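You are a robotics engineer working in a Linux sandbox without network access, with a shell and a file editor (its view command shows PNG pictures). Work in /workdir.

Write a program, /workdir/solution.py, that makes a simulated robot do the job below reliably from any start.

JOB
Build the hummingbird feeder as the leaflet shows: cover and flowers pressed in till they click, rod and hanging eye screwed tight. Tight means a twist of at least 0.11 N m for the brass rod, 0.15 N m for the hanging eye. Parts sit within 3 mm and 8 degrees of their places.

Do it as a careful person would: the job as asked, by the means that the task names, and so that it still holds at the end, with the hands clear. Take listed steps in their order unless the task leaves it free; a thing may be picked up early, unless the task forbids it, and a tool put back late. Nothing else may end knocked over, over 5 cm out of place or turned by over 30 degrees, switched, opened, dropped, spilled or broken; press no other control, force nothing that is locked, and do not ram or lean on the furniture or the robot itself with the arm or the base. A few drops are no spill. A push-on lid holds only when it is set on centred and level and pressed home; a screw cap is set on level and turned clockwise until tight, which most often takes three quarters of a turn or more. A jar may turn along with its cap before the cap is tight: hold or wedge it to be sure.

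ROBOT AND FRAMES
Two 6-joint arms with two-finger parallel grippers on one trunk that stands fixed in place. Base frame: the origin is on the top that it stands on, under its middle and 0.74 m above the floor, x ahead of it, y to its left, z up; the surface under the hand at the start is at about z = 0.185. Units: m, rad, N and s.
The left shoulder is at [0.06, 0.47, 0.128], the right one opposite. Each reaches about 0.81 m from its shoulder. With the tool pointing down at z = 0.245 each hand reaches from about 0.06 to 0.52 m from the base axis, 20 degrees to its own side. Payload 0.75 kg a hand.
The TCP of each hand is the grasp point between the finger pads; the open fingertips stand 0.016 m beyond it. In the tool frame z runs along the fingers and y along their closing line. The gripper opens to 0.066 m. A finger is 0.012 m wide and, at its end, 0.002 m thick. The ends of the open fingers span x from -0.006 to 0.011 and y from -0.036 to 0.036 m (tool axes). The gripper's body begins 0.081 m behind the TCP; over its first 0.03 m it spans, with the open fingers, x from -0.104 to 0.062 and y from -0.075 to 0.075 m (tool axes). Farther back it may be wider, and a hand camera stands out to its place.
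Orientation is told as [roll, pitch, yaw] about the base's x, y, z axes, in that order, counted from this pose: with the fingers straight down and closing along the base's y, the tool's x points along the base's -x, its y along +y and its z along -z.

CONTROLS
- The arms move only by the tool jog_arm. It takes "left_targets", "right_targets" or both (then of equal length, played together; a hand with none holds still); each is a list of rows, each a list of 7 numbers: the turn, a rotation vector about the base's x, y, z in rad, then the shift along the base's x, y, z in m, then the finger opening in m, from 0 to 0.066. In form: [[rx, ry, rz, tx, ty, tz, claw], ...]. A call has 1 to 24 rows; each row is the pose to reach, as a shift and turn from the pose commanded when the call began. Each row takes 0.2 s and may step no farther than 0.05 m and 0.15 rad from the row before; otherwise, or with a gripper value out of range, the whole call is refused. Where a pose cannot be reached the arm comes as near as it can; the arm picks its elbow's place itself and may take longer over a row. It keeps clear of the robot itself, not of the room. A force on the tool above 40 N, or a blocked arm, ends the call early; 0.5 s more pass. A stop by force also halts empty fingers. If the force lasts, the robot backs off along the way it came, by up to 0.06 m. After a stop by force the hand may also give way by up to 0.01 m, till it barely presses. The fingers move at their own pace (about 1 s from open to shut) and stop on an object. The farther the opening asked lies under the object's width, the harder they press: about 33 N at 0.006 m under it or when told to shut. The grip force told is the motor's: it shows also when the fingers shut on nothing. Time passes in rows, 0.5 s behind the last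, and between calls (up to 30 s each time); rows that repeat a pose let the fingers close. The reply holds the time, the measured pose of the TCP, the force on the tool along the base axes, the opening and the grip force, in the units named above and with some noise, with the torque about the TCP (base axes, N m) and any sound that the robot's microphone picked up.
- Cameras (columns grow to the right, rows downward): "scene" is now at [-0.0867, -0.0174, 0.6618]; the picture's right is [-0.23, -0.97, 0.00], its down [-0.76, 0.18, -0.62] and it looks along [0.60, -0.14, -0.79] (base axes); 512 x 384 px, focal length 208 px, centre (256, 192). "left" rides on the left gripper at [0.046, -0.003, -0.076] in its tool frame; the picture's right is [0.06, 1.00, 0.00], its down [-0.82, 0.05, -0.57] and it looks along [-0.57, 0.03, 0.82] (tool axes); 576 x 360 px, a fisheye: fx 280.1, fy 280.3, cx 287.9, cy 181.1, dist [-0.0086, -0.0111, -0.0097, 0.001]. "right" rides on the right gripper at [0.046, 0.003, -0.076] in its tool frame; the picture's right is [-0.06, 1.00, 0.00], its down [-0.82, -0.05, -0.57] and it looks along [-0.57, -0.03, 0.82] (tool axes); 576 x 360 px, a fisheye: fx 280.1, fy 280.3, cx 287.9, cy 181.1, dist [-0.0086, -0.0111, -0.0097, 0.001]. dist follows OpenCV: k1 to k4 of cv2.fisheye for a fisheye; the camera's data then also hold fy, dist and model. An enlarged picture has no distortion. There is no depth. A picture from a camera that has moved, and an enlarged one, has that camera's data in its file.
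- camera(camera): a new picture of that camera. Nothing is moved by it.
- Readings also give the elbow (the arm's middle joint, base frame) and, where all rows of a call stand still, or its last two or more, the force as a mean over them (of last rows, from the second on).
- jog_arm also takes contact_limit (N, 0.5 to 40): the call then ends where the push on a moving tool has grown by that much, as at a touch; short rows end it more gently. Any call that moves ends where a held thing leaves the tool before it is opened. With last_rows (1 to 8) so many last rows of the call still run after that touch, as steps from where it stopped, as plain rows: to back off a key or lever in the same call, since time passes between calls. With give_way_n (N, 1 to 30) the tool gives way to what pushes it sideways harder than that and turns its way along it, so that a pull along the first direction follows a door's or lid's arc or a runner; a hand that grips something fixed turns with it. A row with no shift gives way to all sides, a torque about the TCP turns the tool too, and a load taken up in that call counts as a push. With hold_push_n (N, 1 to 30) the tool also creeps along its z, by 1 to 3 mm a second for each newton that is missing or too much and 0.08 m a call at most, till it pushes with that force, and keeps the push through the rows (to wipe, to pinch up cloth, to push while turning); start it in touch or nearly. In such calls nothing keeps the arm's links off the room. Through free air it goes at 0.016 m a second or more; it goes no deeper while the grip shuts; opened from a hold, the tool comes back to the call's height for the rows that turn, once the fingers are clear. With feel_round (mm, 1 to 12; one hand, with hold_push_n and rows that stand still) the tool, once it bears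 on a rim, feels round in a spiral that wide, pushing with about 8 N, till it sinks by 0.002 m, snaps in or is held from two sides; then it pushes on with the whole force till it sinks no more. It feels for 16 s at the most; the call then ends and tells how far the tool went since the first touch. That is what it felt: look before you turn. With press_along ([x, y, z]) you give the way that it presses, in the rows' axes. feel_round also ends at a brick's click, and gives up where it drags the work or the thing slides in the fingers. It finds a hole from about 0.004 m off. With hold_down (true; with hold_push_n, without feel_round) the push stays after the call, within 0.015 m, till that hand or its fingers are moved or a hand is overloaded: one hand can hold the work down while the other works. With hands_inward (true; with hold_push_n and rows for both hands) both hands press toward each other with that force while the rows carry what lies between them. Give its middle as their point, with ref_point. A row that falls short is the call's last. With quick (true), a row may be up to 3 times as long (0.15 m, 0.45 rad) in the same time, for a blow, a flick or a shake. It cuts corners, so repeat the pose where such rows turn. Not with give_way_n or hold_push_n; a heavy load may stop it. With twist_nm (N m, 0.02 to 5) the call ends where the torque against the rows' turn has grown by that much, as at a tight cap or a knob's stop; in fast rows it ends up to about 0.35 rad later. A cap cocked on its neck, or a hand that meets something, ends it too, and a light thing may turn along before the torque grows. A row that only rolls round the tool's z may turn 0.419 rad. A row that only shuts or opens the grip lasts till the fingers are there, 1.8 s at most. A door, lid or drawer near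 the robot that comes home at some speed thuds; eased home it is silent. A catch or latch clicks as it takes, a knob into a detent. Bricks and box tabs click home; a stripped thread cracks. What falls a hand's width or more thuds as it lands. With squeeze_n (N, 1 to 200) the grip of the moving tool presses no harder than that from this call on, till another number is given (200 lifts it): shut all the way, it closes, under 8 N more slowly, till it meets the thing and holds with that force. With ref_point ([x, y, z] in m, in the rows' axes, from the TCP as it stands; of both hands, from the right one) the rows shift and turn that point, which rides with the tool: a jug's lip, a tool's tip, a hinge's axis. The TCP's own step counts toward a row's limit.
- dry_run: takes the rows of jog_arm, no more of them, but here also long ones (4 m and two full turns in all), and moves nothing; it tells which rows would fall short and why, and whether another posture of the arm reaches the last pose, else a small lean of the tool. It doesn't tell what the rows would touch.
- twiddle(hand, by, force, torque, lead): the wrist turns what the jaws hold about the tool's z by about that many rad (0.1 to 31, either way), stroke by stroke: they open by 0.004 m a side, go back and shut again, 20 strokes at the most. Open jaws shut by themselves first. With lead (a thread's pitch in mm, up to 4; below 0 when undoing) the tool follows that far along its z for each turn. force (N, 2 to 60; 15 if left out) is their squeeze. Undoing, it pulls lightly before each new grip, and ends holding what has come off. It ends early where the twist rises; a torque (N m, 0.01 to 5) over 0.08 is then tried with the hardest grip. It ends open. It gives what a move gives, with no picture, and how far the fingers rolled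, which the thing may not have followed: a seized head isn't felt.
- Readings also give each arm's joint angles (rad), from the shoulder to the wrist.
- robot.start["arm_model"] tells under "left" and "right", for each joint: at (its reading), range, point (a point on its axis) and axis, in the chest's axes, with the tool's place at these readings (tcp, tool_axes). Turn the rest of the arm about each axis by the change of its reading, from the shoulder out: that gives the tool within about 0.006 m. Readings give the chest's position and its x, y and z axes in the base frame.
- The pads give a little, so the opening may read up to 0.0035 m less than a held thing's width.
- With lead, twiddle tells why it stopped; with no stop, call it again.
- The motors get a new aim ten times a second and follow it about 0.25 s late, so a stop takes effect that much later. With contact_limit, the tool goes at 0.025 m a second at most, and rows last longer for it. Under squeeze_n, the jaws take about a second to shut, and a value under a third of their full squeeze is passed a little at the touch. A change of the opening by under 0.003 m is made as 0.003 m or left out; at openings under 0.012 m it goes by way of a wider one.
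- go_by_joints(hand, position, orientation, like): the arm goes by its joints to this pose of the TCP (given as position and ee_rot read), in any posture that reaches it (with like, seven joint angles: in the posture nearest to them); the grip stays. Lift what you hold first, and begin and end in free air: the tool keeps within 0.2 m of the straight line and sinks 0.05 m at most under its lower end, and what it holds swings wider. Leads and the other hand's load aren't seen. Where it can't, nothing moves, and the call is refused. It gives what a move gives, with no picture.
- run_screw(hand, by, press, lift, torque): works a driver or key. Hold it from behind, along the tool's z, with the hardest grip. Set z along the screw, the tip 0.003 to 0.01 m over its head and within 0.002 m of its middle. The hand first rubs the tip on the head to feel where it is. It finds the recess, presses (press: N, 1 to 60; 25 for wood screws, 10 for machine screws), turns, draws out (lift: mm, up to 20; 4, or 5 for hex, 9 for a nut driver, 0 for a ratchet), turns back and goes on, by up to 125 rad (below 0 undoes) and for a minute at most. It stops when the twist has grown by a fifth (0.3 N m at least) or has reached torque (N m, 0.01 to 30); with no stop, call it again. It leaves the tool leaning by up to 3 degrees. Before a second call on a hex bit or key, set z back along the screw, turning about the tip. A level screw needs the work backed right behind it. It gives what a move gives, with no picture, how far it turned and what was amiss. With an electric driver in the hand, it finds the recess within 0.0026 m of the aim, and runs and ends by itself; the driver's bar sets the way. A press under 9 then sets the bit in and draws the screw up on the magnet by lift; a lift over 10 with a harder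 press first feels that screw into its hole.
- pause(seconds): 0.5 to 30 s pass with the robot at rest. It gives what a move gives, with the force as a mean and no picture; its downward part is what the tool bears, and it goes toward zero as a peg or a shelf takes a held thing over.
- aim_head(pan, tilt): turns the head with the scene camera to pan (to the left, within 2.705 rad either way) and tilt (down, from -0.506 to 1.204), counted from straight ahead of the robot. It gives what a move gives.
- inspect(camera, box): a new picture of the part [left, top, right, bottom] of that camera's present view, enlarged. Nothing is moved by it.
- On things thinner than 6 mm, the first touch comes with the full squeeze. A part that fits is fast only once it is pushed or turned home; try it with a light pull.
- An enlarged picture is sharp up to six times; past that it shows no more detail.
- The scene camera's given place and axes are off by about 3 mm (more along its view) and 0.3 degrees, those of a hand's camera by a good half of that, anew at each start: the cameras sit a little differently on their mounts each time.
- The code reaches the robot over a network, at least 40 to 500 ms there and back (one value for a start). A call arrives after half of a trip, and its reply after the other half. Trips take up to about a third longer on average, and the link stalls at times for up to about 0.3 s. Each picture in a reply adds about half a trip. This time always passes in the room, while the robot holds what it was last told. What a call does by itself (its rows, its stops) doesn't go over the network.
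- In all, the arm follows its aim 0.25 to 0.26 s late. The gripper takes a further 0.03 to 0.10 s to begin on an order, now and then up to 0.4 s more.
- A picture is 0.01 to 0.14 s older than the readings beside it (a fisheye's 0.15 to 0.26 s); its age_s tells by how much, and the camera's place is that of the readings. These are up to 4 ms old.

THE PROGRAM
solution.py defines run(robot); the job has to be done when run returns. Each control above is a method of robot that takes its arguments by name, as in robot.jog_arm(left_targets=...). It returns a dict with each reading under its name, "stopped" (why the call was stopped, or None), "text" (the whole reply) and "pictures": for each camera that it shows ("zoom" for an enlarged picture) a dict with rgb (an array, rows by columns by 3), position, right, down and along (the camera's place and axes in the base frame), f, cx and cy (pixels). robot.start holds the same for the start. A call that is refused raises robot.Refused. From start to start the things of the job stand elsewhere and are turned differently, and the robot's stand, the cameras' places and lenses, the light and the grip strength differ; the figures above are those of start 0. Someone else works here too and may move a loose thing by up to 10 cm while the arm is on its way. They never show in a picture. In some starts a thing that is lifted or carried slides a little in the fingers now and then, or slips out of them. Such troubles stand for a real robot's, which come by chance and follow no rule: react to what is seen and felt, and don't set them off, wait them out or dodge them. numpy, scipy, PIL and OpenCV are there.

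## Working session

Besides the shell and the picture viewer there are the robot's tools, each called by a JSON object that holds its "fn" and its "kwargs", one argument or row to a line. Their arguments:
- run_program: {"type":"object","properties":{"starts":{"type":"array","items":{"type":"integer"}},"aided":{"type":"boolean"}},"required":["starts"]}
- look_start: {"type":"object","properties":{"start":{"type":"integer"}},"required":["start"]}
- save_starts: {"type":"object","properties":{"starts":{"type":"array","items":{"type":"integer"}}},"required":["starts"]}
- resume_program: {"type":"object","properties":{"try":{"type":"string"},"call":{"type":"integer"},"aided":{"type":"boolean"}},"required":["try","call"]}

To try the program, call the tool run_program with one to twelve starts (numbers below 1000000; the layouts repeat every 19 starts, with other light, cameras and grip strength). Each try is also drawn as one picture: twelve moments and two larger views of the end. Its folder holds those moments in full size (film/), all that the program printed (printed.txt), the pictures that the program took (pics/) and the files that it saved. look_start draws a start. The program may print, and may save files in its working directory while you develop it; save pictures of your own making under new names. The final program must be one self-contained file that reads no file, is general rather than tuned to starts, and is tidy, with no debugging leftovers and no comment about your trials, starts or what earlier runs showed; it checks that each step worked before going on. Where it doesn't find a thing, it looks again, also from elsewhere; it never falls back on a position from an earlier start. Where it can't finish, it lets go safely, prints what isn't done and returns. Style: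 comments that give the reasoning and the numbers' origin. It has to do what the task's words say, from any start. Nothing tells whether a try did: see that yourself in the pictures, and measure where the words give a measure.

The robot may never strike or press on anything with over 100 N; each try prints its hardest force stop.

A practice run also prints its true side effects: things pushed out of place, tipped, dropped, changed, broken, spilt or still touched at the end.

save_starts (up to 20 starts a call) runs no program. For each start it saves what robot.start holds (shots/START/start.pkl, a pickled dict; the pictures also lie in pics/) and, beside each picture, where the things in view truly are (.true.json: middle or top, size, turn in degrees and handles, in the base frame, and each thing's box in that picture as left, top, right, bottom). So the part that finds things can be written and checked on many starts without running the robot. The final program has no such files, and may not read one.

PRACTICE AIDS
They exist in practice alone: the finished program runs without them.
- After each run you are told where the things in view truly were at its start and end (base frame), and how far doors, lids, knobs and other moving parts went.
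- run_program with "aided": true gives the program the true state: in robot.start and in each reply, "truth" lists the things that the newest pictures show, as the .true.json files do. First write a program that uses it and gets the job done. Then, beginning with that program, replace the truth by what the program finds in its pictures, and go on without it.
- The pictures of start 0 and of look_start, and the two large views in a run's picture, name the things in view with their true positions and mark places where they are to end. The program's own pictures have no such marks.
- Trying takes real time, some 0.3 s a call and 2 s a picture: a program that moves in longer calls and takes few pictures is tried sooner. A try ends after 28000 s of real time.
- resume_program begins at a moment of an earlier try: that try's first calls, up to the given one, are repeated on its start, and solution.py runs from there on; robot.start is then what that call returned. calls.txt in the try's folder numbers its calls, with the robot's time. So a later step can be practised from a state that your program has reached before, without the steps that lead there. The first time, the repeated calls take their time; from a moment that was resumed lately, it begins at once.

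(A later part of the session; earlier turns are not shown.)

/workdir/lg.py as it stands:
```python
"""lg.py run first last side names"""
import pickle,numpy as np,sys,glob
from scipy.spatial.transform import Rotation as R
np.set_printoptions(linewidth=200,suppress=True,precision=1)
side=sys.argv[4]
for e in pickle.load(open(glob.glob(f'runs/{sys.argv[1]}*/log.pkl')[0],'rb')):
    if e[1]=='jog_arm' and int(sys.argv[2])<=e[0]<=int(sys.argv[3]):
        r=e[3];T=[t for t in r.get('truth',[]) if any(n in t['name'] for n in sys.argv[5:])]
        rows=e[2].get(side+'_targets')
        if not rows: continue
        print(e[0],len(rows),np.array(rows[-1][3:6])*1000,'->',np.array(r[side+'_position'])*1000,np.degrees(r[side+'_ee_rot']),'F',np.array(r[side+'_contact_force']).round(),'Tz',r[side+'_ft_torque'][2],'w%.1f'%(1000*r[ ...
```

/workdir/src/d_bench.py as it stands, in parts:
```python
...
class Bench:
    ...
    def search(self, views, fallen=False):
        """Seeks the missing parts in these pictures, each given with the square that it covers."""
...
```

View /workdir/runs/040_start3/film.png

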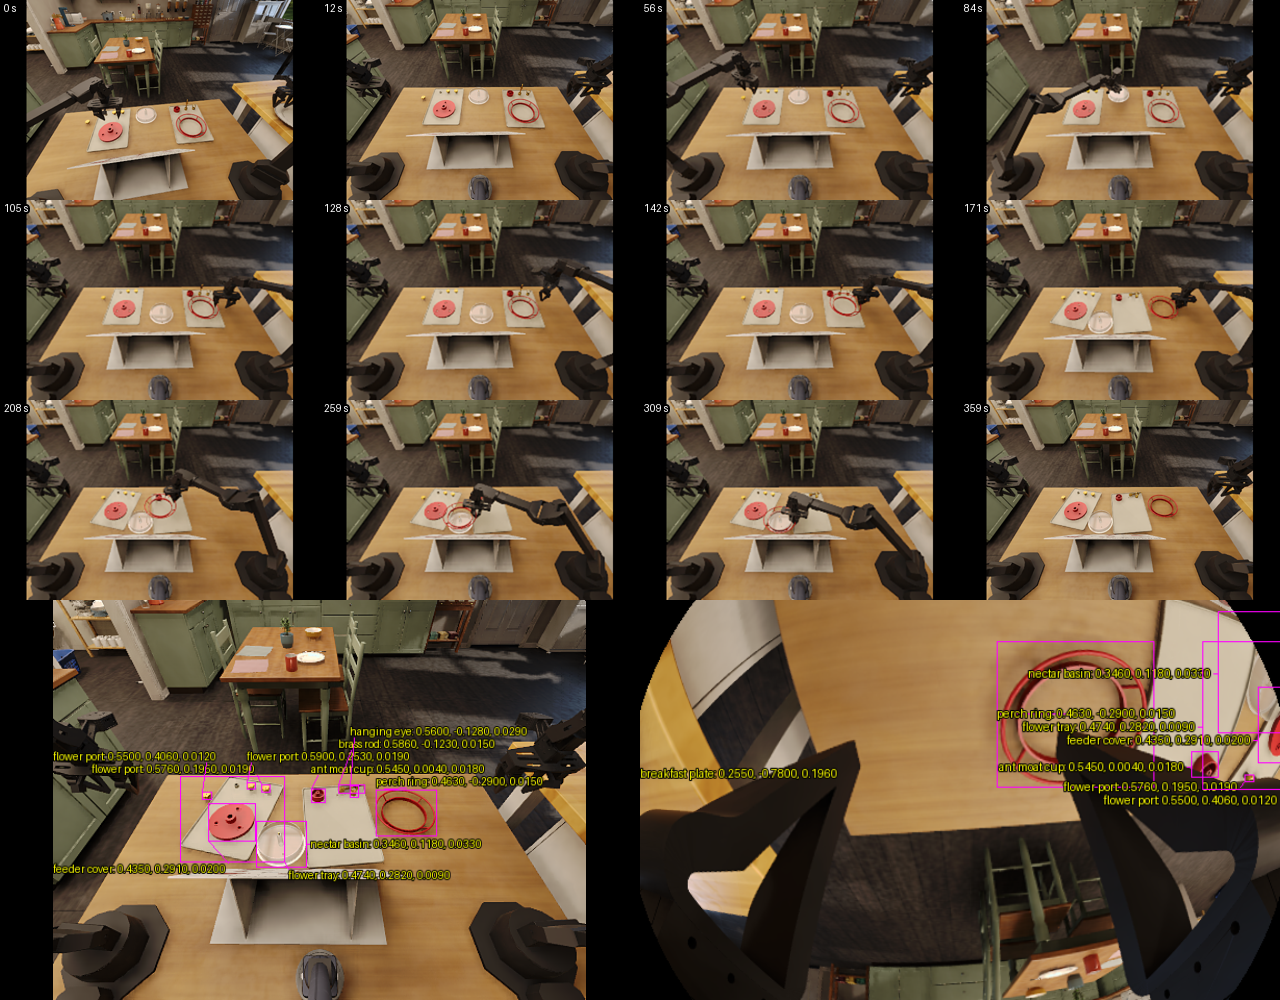

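```bash
cd /workdir && python3 lg.py 040_start3 51 100 right perch basin | cut -c1-200; grep -n "^ \[\(5[0-9]\|6[0-9]\|7[0-9]\|8[0-9]\)\] sight_of perch" runs/040_start3/printed.txt | cut -c1-140 | awk 'NR<12 || NR%6==0'; ls runs/040_start3/pics | head -40 | tr '\n' ' '
```

```text
53 6 [ 18.9 121.5 -83.1] -> [ 345.9 -331.2  177.9] [-0.2 -0.8 26.6] F [-9. -6. -2.] Tz 0.04 w65.9 | 410 -13 33 y-121.0 t0 | 418 -283 20 y88.0 t0 | 468 -285 7 y88.0 t0 
56 6 [  77.1  -55.3 -115.2] -> [ 423.5 -385.4   68.3] [ 0.1 -0.2  0. ] F [2. 1. 7.] Tz -0.03 w65.9 | 410 -13 33 y-121.0 t0 | 448 -290 20 y88.0 t0 | 468 -285 7 y88.0 t0 
61 4 [1.4 0.8 0.7] -> [ 422.6 -386.1   66. ] [ 0.1 -0.3 -0.1] F [ 0. -1. -2.] Tz 0.0 w65.9 | 410 -13 33 y-121.0 t0 | 448 -290 20 y88.0 t0 | 468 -285 7 y88.0 t0 
62 6 [-0.2 -0.2 -0.5] -> [ 422.7 -386.1   66.1] [ 0.1 -0.4 -0.1] F [-1.  0. -1.] Tz -0.01 w65.9 | 410 -13 33 y-121.0 t0 | 448 -290 20 y88.0 t0 | 468 -285 7 y88.0 t0 
63 5 [ 1.2  0.3 48.2] -> [ 423.4 -385.8  106.5] [ 0.1 -0.5  0. ] F [  0.  -1. -10.] Tz 0.0 w65.9 | 410 -13 33 y-121.0 t0 | 448 -290 20 y88.0 t0 | 468 -285 7 y88.0 t0 
64 6 [-99.4 -66.9 141.8] -> [ 333.5 -452.8  257.8] [  0. -12.   4.] F [11.  2.  4.] Tz -0.05 w65.9 | 410 -13 33 y-121.0 t0 | 448 -290 20 y88.0 t0 | 468 -285 7 y88.0 t0 
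69 9 [ 80.2  91.  -90.7] -> [ 407.9 -361.6  172.3] [-0.5 -0.8 53.1] F [-11.  -4.  -4.] Tz -0.02 w65.9 | 410 -13 33 y-121.0 t0 | 448 -290 20 y88.0 t0 | 468 -285 7 y88.0 t0 
72 9 [  45.5  -32.7 -112.2] -> [ 448.  -393.4   64.3] [-0.1 -0.3  0.6] F [2. 1. 6.] Tz 0.02 w65.9 | 410 -13 33 y-121.0 t0 | 448 -290 20 y88.0 t0 | 468 -285 7 y88.0 t0 
75 3 [ -9.3   6.  -16.9] -> [ 444.  -388.8   54.5] [ 0.  -0.4  1.5] F [ 3. -0.  6.] Tz -0.02 w21.8 | 410 -13 33 y-121.0 t0 | 448 -290 20 y88.0 t0 | 468 -285 7 y88.0 t0 
76 4 [  0.6  -1.9 -22.6] -> [ 443.7 -389.4   33.4] [ 0.  -0.5  1.5] F [1. 1. 6.] Tz -0.01 w21.8 | 410 -13 33 y-121.0 t0 | 448 -290 20 y88.0 t0 | 468 -285 7 y88.0 t0 
77 2 [4.7 1.4 8.8] -> [ 444.  -389.3   32.9] [ 0.1 -0.7  1.5] F [ 1. -0. -1.] Tz 0.0 w21.8 | 410 -13 33 y-121.0 t0 | 448 -290 20 y88.0 t0 | 468 -285 7 y88.0 t0 
78 2 [-0.1  0.  -0.5] -> [ 444.2 -389.2   33. ] [ 0.1 -0.7  1.5] F [ 2.  0. -1.] Tz 0.02 w21.8 | 410 -13 33 y-121.0 t0 | 448 -290 20 y88.0 t0 | 468 -285 7 y88.0 t0 
79 2 [0.2 0.1 0.1] -> [ 444.3 -389.1   33.1] [ 0.1 -0.7  1.5] F [ 2.  0. -2.] Tz 0.02 w21.8 | 410 -13 33 y-121.0 t0 | 448 -290 20 y88.0 t0 | 468 -285 7 y88.0 t0 
80 3 [0. 0. 0.] -> [ 445.5 -389.3   33.2] [ 0.2 -1.1  1.5] F [ 7.  3. -1.] Tz 0.02 w4.1 | 410 -13 33 y-121.0 t0 | 445 -294 20 y90.0 t0 | 468 -285 7 y88.0 t0 
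81 4 [ 2.4  0.1 38.9] -> [ 446.7 -388.9   63.9] [ 0.2 -1.6  1.6] F [ -1.   0. -10.] Tz -0.02 w4.1 | 410 -13 33 y-121.0 t0 | 445 -294 51 y90.0 t1 | 468 -285 7 y88.0 t0 
83 13 [  4.3 300.7   0.7] -> [466.8 -99.8  81.9] [ 3.9 -2.8 21.8] F [ 8. -4. 10.] Tz -0.09 w3.3 | 345 118 33 y-113.0 t0 | 433 -23 43 y112.0 t18 | 436 -66 7 y95.0 t0 
88 4 [ 12.  -13.3   0.7] -> [467.  -99.3  82.6] [ 3.8 -3.1 21.9] F [3. 3. 1.] Tz 0.03 w3.3 | 345 118 33 y-113.0 t0 | 433 -23 43 y112.0 t19 | 436 -65 7 y95.0 t0 
89 5 [-0.6  0.1 56.7] -> [467.2 -98.5 122.5] [ 3.9 -3.3 22. ] F [ 1. -1. -9.] Tz 0.06 w3.3 | 345 118 33 y-113.0 t0 | 433 -22 83 y113.0 t19 | 436 -65 7 y95.0 t0 
90 15 [ -22.  -287.7 -100.1] -> [ 444.2 -384.3   52.4] [ 3.8 -0.7  0. ] F [ 1. -0.  7.] Tz -0.03 w3.3 | 345 118 33 y-113.0 t0 | 445 -292 28 y89.0 t10 | 436 -65 7 y95.0 t0 
93 8 [ -5.4  -0.9 -44.6] -> [ 446.7 -385.2   22.7] [ 3.9 -1.1  0. ] F [ 2.  0. 11.] Tz 0.03 w3.3 | 345 118 33 y-113.0 t0 | 450 -291 18 y88.0 t2 | 436 -65 7 y95.0 t0 
94 6 [ 4.8  1.3 11.7] -> [ 446.1 -384.5   20.7] [ 4.  -0.7 -0.1] F [ 4.  2. -3.] Tz 0.04 w19.2 | 345 118 33 y-113.0 t0 | 450 -291 15 y88.0 t0 | 436 -65 7 y95.0 t0 
95 5 [ 1.5  0.9 46.7] -> [ 448.2 -383.5   60.2] [ 4.1 -0.8  0. ] F [-0.  1. -9.] Tz 0.01 w19.2 | 345 118 33 y-113.0 t0 | 450 -291 15 y88.0 t0 | 436 -65 7 y95.0 t0 
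96 8 [-125.3  -68.9  185.7] -> [ 332.3 -450.4  257.5] [  0.  -12.3   3.9] F [11.  2.  5.] Tz -0.07 w19.2 | 345 118 33 y-113.0 t0 | 450 -291 15 y88.0 t0 
20: [55] sight_of perch ring by right m0.96 s0.88 at [ 422.7 -290.4    5.8] moved [ 0.  -0.3  0.2] [-2.7 -2.  -0.1]
21: [58] sight_of perch ring by right m0.28 s0.68 at [ 433.5 -291.2    8.7] moved [10.8 -0.8  2.9] [0.  0.3 0.4]
25: [71] sight_of perch ring by right m0.95 s0.84 at [ 448.5 -298.4    1.9] moved [-6.6 -8.7  2. ] [-3.  -1.4  1. ]
26: [74] sight_of perch ring by right m0.88 s0.65 at [ 441.2 -292.9   -0.2] moved [-7.3  5.5 -2.1] [-2.5 -0.8  1.1]
30: [82] sight_of perch ring by right m0.72 s0.49 at [ 439.8 -298.    34.5] moved [-4.1 -5.2  3.6] [-3.8 -0.1  1.5]
31: [85] sight_of perch ring by right m0.19 s0.50 at [425.9 -13.8  52.3] moved [-2.6  1.9 -3.8] [ 2.3 -0.6  0.2]
32: [85] sight_of perch ring by right m0.15 s0.47 at [425.9 -17.9  54.6] moved [-11.6  -5.8  -2. ] [ 1.6 -2.5  0.9]
33: [85] sight_of perch ring by right m0.15 s0.49 at [427.8 -20.2  56.5] moved [ 7.7 -0.2  0.8] [-0.3 -0.5  0.2]
34: [85] sight_of perch ring by right m0.15 s0.49 at [432.4 -25.2  48.2] moved [ 3.  -8.4  0. ] [-0.2 -0.2  0.2]
35: [85] sight_of perch ring by right m0.13 s0.51 at [433.9 -20.4  45.2] moved [-4.3 -7.1 -3.4] [ 1.3 -0.7  1.7]
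36: [85] sight_of perch ring by right m0.17 s0.51 at [427.8 -21.5  46.1] moved [ 6.8 -0.3 -1.7] [ 1.2 -0.4  0.5]
37: [85] sight_of perch ring by right m0.15 s0.42 at [423.9 -17.3  61.8] moved [-4.1 -2.1 -2.5] [ 2.1 -0.5 -0.6]
43: [85] sight_of perch ring by right m0.20 s0.36 at [428.5 -19.4  69.7] moved [ 0.8 -4.1 -2.7] [ 3.1 -0.3  0.3]
49: [85] sight_of perch ring by right m0.21 s0.30 at [425.3 -23.7  81.7] moved [-2.5 -7.4 -0.3] [ 0.5 -0.5 -0.5]
000_left.json 000_left.png 000_right.json 000_right.png 000_scene.json 000_scene.png 009_scene.json 009_scene.png 011_scene.json 011_scene.png 012_zoom.json 012_zoom.png 013_zoom.json 013_zoom.png 014_zoom.json 014_zoom.png 018_zoom.json 018_zoom.png 019_zoom.json 019_zoom.png 025_zoom.json 025_zoom.png 026_zoom.json 026_zoom.png 030_zoom.json 030_zoom.png 031_zoom.json 031_zoom.png 032_zoom.json 032_zoom.png 033_zoom.json 033_zoom.png 034_zoom.json 034_zoom.png 035_zoom.json 035_zoom.png 039_zoom.json 039_zoom.png 042_zoom.json 042_zoom.png 
```

```bash
cd /workdir && cat > cp.py <<'EOF'
"""cp.py run first last : printed.txt between calls, only best sight per call+part"""
import sys,glob,re
L=open(glob.glob(f'runs/{sys.argv[1]}*')[0]+'/printed.txt').read().split('\n');a,b=int(sys.argv[2]),int(sys.argv[3]);n=0;out=[];key=None
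for l in L:
    m=re.match(r'\s+\[?(\d+)\]? ',l) or re.search(r'call (\d+)',l)
    if m: n=int(m[1])
    if not a<=n<=b or ' aim ' in l and 'aim' not in sys.argv: continue
    s=re.match(r' \[(\d+)\] sight_of (.*) by (\w+) m([\d.]+)',l)
    l=re.sub(r' +',' ',l).replace('sight_of ','').replace('[ ','[').replace(' ]',']')[:175]
    if s and key and key[0]==s.group(1,2):
        key[2]+=1
        if float(s[4])>key[1]: key[1]=float(s[4]);key[3]=l
        out[-1]=key[3]+f' (of {key[2]})';continue
    key=[s.group(1,2),float(s[4]),1,l] if s else None
    out.append(l)
print('\n'.join(out))
EOF
python3 cp.py 040_start3 0 22; python3 cp.py 040_start2 45 150
```

```text
## 0 find the parts call 0 t 0.0
== 0 at call 13
## 1 calibrate the arms call 13 t 8.9
 [16] perch ring by right m0.53 s0.88 at [430.2 -288.9 2.4] moved [5.5 -5.8 2.2] [0.3 -0.7 0.2]
 [17] perch ring by right m0.95 s0.88 at [422.7 -290.1 5.6] moved [-5.1 0.1 3.9] [-2.6 -1.9 0.5]
 [22] cover by left m0.91 s0.91 at [446.5 245.2 4.1] moved [-7.9 6.8 4.4] [1.2 1.8 0.5]
 [47] perch ring by right m0.96 s0.87 at [437. -252.6 2.5] moved [0. 0. -0.1] [-0. -0. -0.]
 [50] perch ring by right m0.88 s0.67 at [438.8 -250.9 4.2] moved [1.9 1.6 1.7] [0.1 -0.2 0.4]
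 53 grasp r tilt0 [436.2 -347. 35.2] [-0.2 -0.1] F [-4. -1. 3.] Tz 0.02 roll 0.343 w 4.5 | 431 -252 6 y91.0 t0
 [55] perch ring by right m0.91 s0.44 at [437.2 -251.8 32.7] moved [-0.6 -1.6 1.8] [-0.4 -0.4 0.4]
 [58] perch ring by right m0.72 s0.48 at [412.4 38.9 52.7] moved [0.8 -2.6 -2.5] [-3.3 0.1 3.3]
 [58] basin by right m0.68 s0.49 at [419.6 35.7 -2.1] moved [9.9 -5. -2.2] [-0.7 0.2 -0.2]
 [60] perch ring by right m0.79 s0.48 at [421.6 38.1 52.6] moved [-0.5 1.4 -1.9] [0.3 -0.2 0.2]
 [60] basin by right m0.68 s0.60 at [419.9 37.1 -1.7] moved [0.3 1.4 0.4] [-0.2 -0.1 0.]
 63 bring r tilt4 [421.8 -58.9 56.3] [-0.6 3.5] F [-8. -8. 1.] Tz 0.01 roll 0.817 w 4.5 | 412 36 30 y93.0 t1 | 412 37 0 y117.0 t0
 [66] perch ring by right m0.46 s0.47 at [420. 36.7 6.8] moved [-0.1 0.3 -0.3] [0.1 -0. -0.1] (of 21)
Trying to put on the perch ring: the perch ring isn't where it should be.
!! recover perch ring call 66
 [73] perch ring by right m0.77 s0.49 at [437.4 -252.1 30.2] moved [-0.1 -0.4 -2.9] [-1.2 0.1 0.7]
## 3 put on the perch ring call 73 t 133.1
 [76] perch ring by right m0.81 s0.49 at [422.9 37.2 54.] moved [0.2 -0.8 -0.4] [-1. -0.3 0.1]
 [76] basin by right m0.65 s0.62 at [419.6 36. -2.4] moved [-0.3 -1.1 -0.7] [-0.5 0. 0.]
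 81 bring r tilt5 [436.4 -57.4 57.7] [-1.8 4.4] F [-13. -15. -0.] Tz -0.02 roll 0.630 w 4.5 | 411 35 28 y102.0 t2 | 411 35 0 y117.0 t0
 [84] perch ring by right m0.54 s0.43 at [419.9 35.8 5.] moved [-9.7 -1.2 -0.8] [-0.2 -0.9 1.8] (of 21)
Trying to put on the perch ring: the perch ring isn't where it should be.
!! recover perch ring call 84
 [91] perch ring by right m0.80 s0.49 at [437.5 -252.3 32.3] moved [-0.1 -0.4 -1.6] [-1. 0. -0.7]
## 3 put on the perch ring call 91 t 165.6
 [94] perch ring by right m0.85 s0.49 at [422.1 36. 50.6] moved [0.3 -0.8 -0.6] [-0.9 -0.1 0.6]
 [94] basin by right m0.62 s0.60 at [419.2 35.5 -2.9] moved [-0.4 -0.5 -0.4] [-0.6 -0. 0.]
 96 bring r tilt7 [437.7 -57.2 56.7] [-2.4 6.2] F [-3. -4. 3.] Tz 0.03 roll 0.599 w 4.2 | 411 35 28 y103.0 t1 | 411 35 0 y117.0 t0
 [100] perch ring by right m0.49 s0.46 at [419.5 34.8 4.1] moved [-0.2 0.4 -1.2] [-0.1 -0.1 0.1] (of 21)
Trying to put on the perch ring: the perch ring isn't where it should be.
!! recover perch ring call 100
 [107] perch ring by right m0.81 s0.50 at [438.6 -251.1 34.7] moved [0.3 -0.1 -0.5] [-0.5 -0.6 -0.1]
## 3 put on the perch ring call 115 t 205.3
 [118] perch ring by right m0.89 s0.90 at [436. -249.5 3.] moved [1.6 -1.8 -0.2] [-0.1 0.1 -1.2]
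 [121] perch ring by right m0.88 s0.67 at [437.6 -251.8 3.4] moved [1.4 -2.4 0.3] [0. -0.1 -0.5]
 125 grasp r tilt0 [429.8 -347.3 36.4] [0.1 0.2] F [-1. 0. -0.] Tz -0.07 roll 0.410 w 5.7 | 430 -252 5 y87.0 t0
 [127] perch ring by right m0.92 s0.44 at [436.7 -252.6 33.] moved [-1.8 -0.7 0.4] [0. -0.2 0.9]
 [130] perch ring by right m0.84 s0.46 at [423.8 34.6 52.6] moved [1. 0.1 4.2] [1.3 1.1 -0.6] (of 4)
 [130] basin by right m0.67 s0.63 at [419.2 34.4 -2.9] moved [-0. -1.1 -0.] [-0.4 -0. 0.]
 [132] perch ring by right m0.87 s0.46 at [421.4 35.1 53.1] moved [0.1 -0.3 -0.4] [-0.5 -0.1 0.]
 [132] basin by right m0.64 s0.62 at [418.9 33.9 -2.7] moved [-0.3 -0.5 0.2] [-0.3 -0.1 -0.1]
 136 bring r tilt4 [425.6 -60.9 56.3] [-0.4 3.8] F [-13. -13. -1.] Tz -0.01 roll 0.747 w 4.5 | 410 33 28 y96.0 t1 | 411 34 0 y117.0 t0
 [140] perch ring by right m0.53 s0.47 at [417.9 32.7 4.6] moved [-0.1 -0.1 -1.2] [-0.5 0. -0.] (of 21)
 140 insert r tilt4 [425.7 -61.6 36.6] [-0.3 3.8] F [3. 3. 6.] Tz 0.0 roll 0.745 w 4.5 | 410 33 8 y96.0 t1 | 411 34 0 y117.0 t0
 [143] perch ring by right m0.74 s0.52 at [417.8 33.3 2.9] moved [-0.1 0.5 -1.7] [0. -0.2 -0.2]
 [143] basin by right m0.68 s0.44 at [418.1 35.2 -5.] moved [-0.8 1.4 -2.3] [0.5 -0.2 -0.2]
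== 3 at call 143
## 4 press on the cover call 143 t 256.3
 [148] basin by left m0.52 s0.83 at [410.6 34.8 -5.2] moved [-7.5 -0.4 -0.2] [0.4 0.2 0.5]
 [149] basin by left m0.82 s0.77 at [408.8 36.7 0.3] moved [-1.7 2.3 5.3] [-0. -0. -0.]
 [150] perch ring by head m0.71 s0.81 at [411.6 37.3 7.] moved [2.8 0.6 -0.] [0. 0. -0.1]
```

```bash
cd /workdir; ls; wc -l src/*.py
```

```text
build.py
cp.py
d1.py
d2.py
d3.py
d4.py
d5.py
dev.py
e1.py
e2.py
e3.py
e4.py
e5.py
e6.py
ed.py
ev.py
f1.py
f2.py
f3.py
f4.py
fit0.py
g1.py
g2.py
g3.py
h1.py
h2.py
h3.py
h4.py
kin0.py
lg.py
lib0.py
pics
runs
sh.py
shots
solution.py
src
start0
tmp
   92 src/a_core.py
  369 src/b_vision.py
  272 src/c_arm.py
  359 src/d_bench.py
  102 src/debug.py
  406 src/e_job.py
   33 src/full.py
   33 src/t1.py
   41 src/t2.py
   17 src/t3.py
   29 src/t4.py
   21 src/t5.py
   24 src/t6.py
   21 src/t7.py
   16 src/t8.py
   13 src/t_noise.py
   21 src/t_servo.py
   17 src/t_survey.py
 1886 total
```

```bash
cd /workdir; cat src/a_core.py
```

```text
import itertools

import cv2
import numpy as np
from scipy.spatial import ConvexHull
from scipy.spatial.transform import Rotation

# ----------------------------------------------------------------------------------------------
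# Poses: 4 x 4 matrices in the base frame. Lengths are millimetres; only the calls use metres.
# ----------------------------------------------------------------------------------------------

UP = np.array([0.0, 0.0, 1.0])
FINGERS_DOWN = np.diag([-1.0, 1.0, -1.0])
DEG = np.pi / 180


class Trouble(Exception):
    """A step did not work as it should. lost is a part that has to be sought again."""

    def __init__(self, text, lost=None):
        super().__init__(text)
        self.lost = lost


def norm(v):
    return float(np.linalg.norm(v))


def unit(v):
    return v / (np.linalg.norm(v, axis=-1, keepdims=True) + 1e-12)


def turn(vector):
    return Rotation.from_rotvec(vector).as_matrix()


def turn_between(a, b):
    """The least rotation vector that takes the unit vector a to b."""
    return unit(np.cross(a, b)) * np.arccos(np.clip(a @ b, -1, 1))


def pose(place=(0, 0, 0), axes=np.eye(3)):
    result = np.eye(4)
    result[:3, :3], result[:3, 3] = axes, place
    return result


def inverse(a):
    return pose(-a[:3, :3].T @ a[:3, 3], a[:3, :3].T)


def carry(a, points):
    return np.asarray(points, float) @ a[:3, :3].T + a[:3, 3]


def shifted(a, by):
    return pose(a[:3, 3] + by, a[:3, :3])


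def turned(a, vector, about):
    return pose(about + turn(vector) @ (a[:3, 3] - about), turn(vector) @ a[:3, :3])


def difference(a, b):
    """The shift and the rotation vector that lead from pose a to pose b."""
    return b[:3, 3] - a[:3, 3], Rotation.from_matrix(b[:3, :3] @ a[:3, :3].T).as_rotvec()


def between(a, b, share):
    shift, vector = difference(a, b)
    return pose(a[:3, 3] + share * shift, turn(share * vector) @ a[:3, :3])


def lean_of(a):
    """The angle between a part's axis and the vertical."""
    return float(np.arccos(np.clip(a[2, 2], -1, 1)))


def upright(a):
    """The same place and heading, with the axis set vertical."""
    return turned(a, turn_between(a[:3, 2], UP), a[:3, 3])


def tool_axes(heading, tilt):
    """The tool with its fingers tilted from straight down toward the heading, camera behind."""
    return Rotation.from_euler("ZY", [heading, -tilt]).as_matrix() @ FINGERS_DOWN


def camera_pose(data):
    return pose(1000 * np.asarray(data["position"], float),
                Rotation.from_matrix(np.array([data["right"], data["down"], data["along"]]).T).as_matrix())
```

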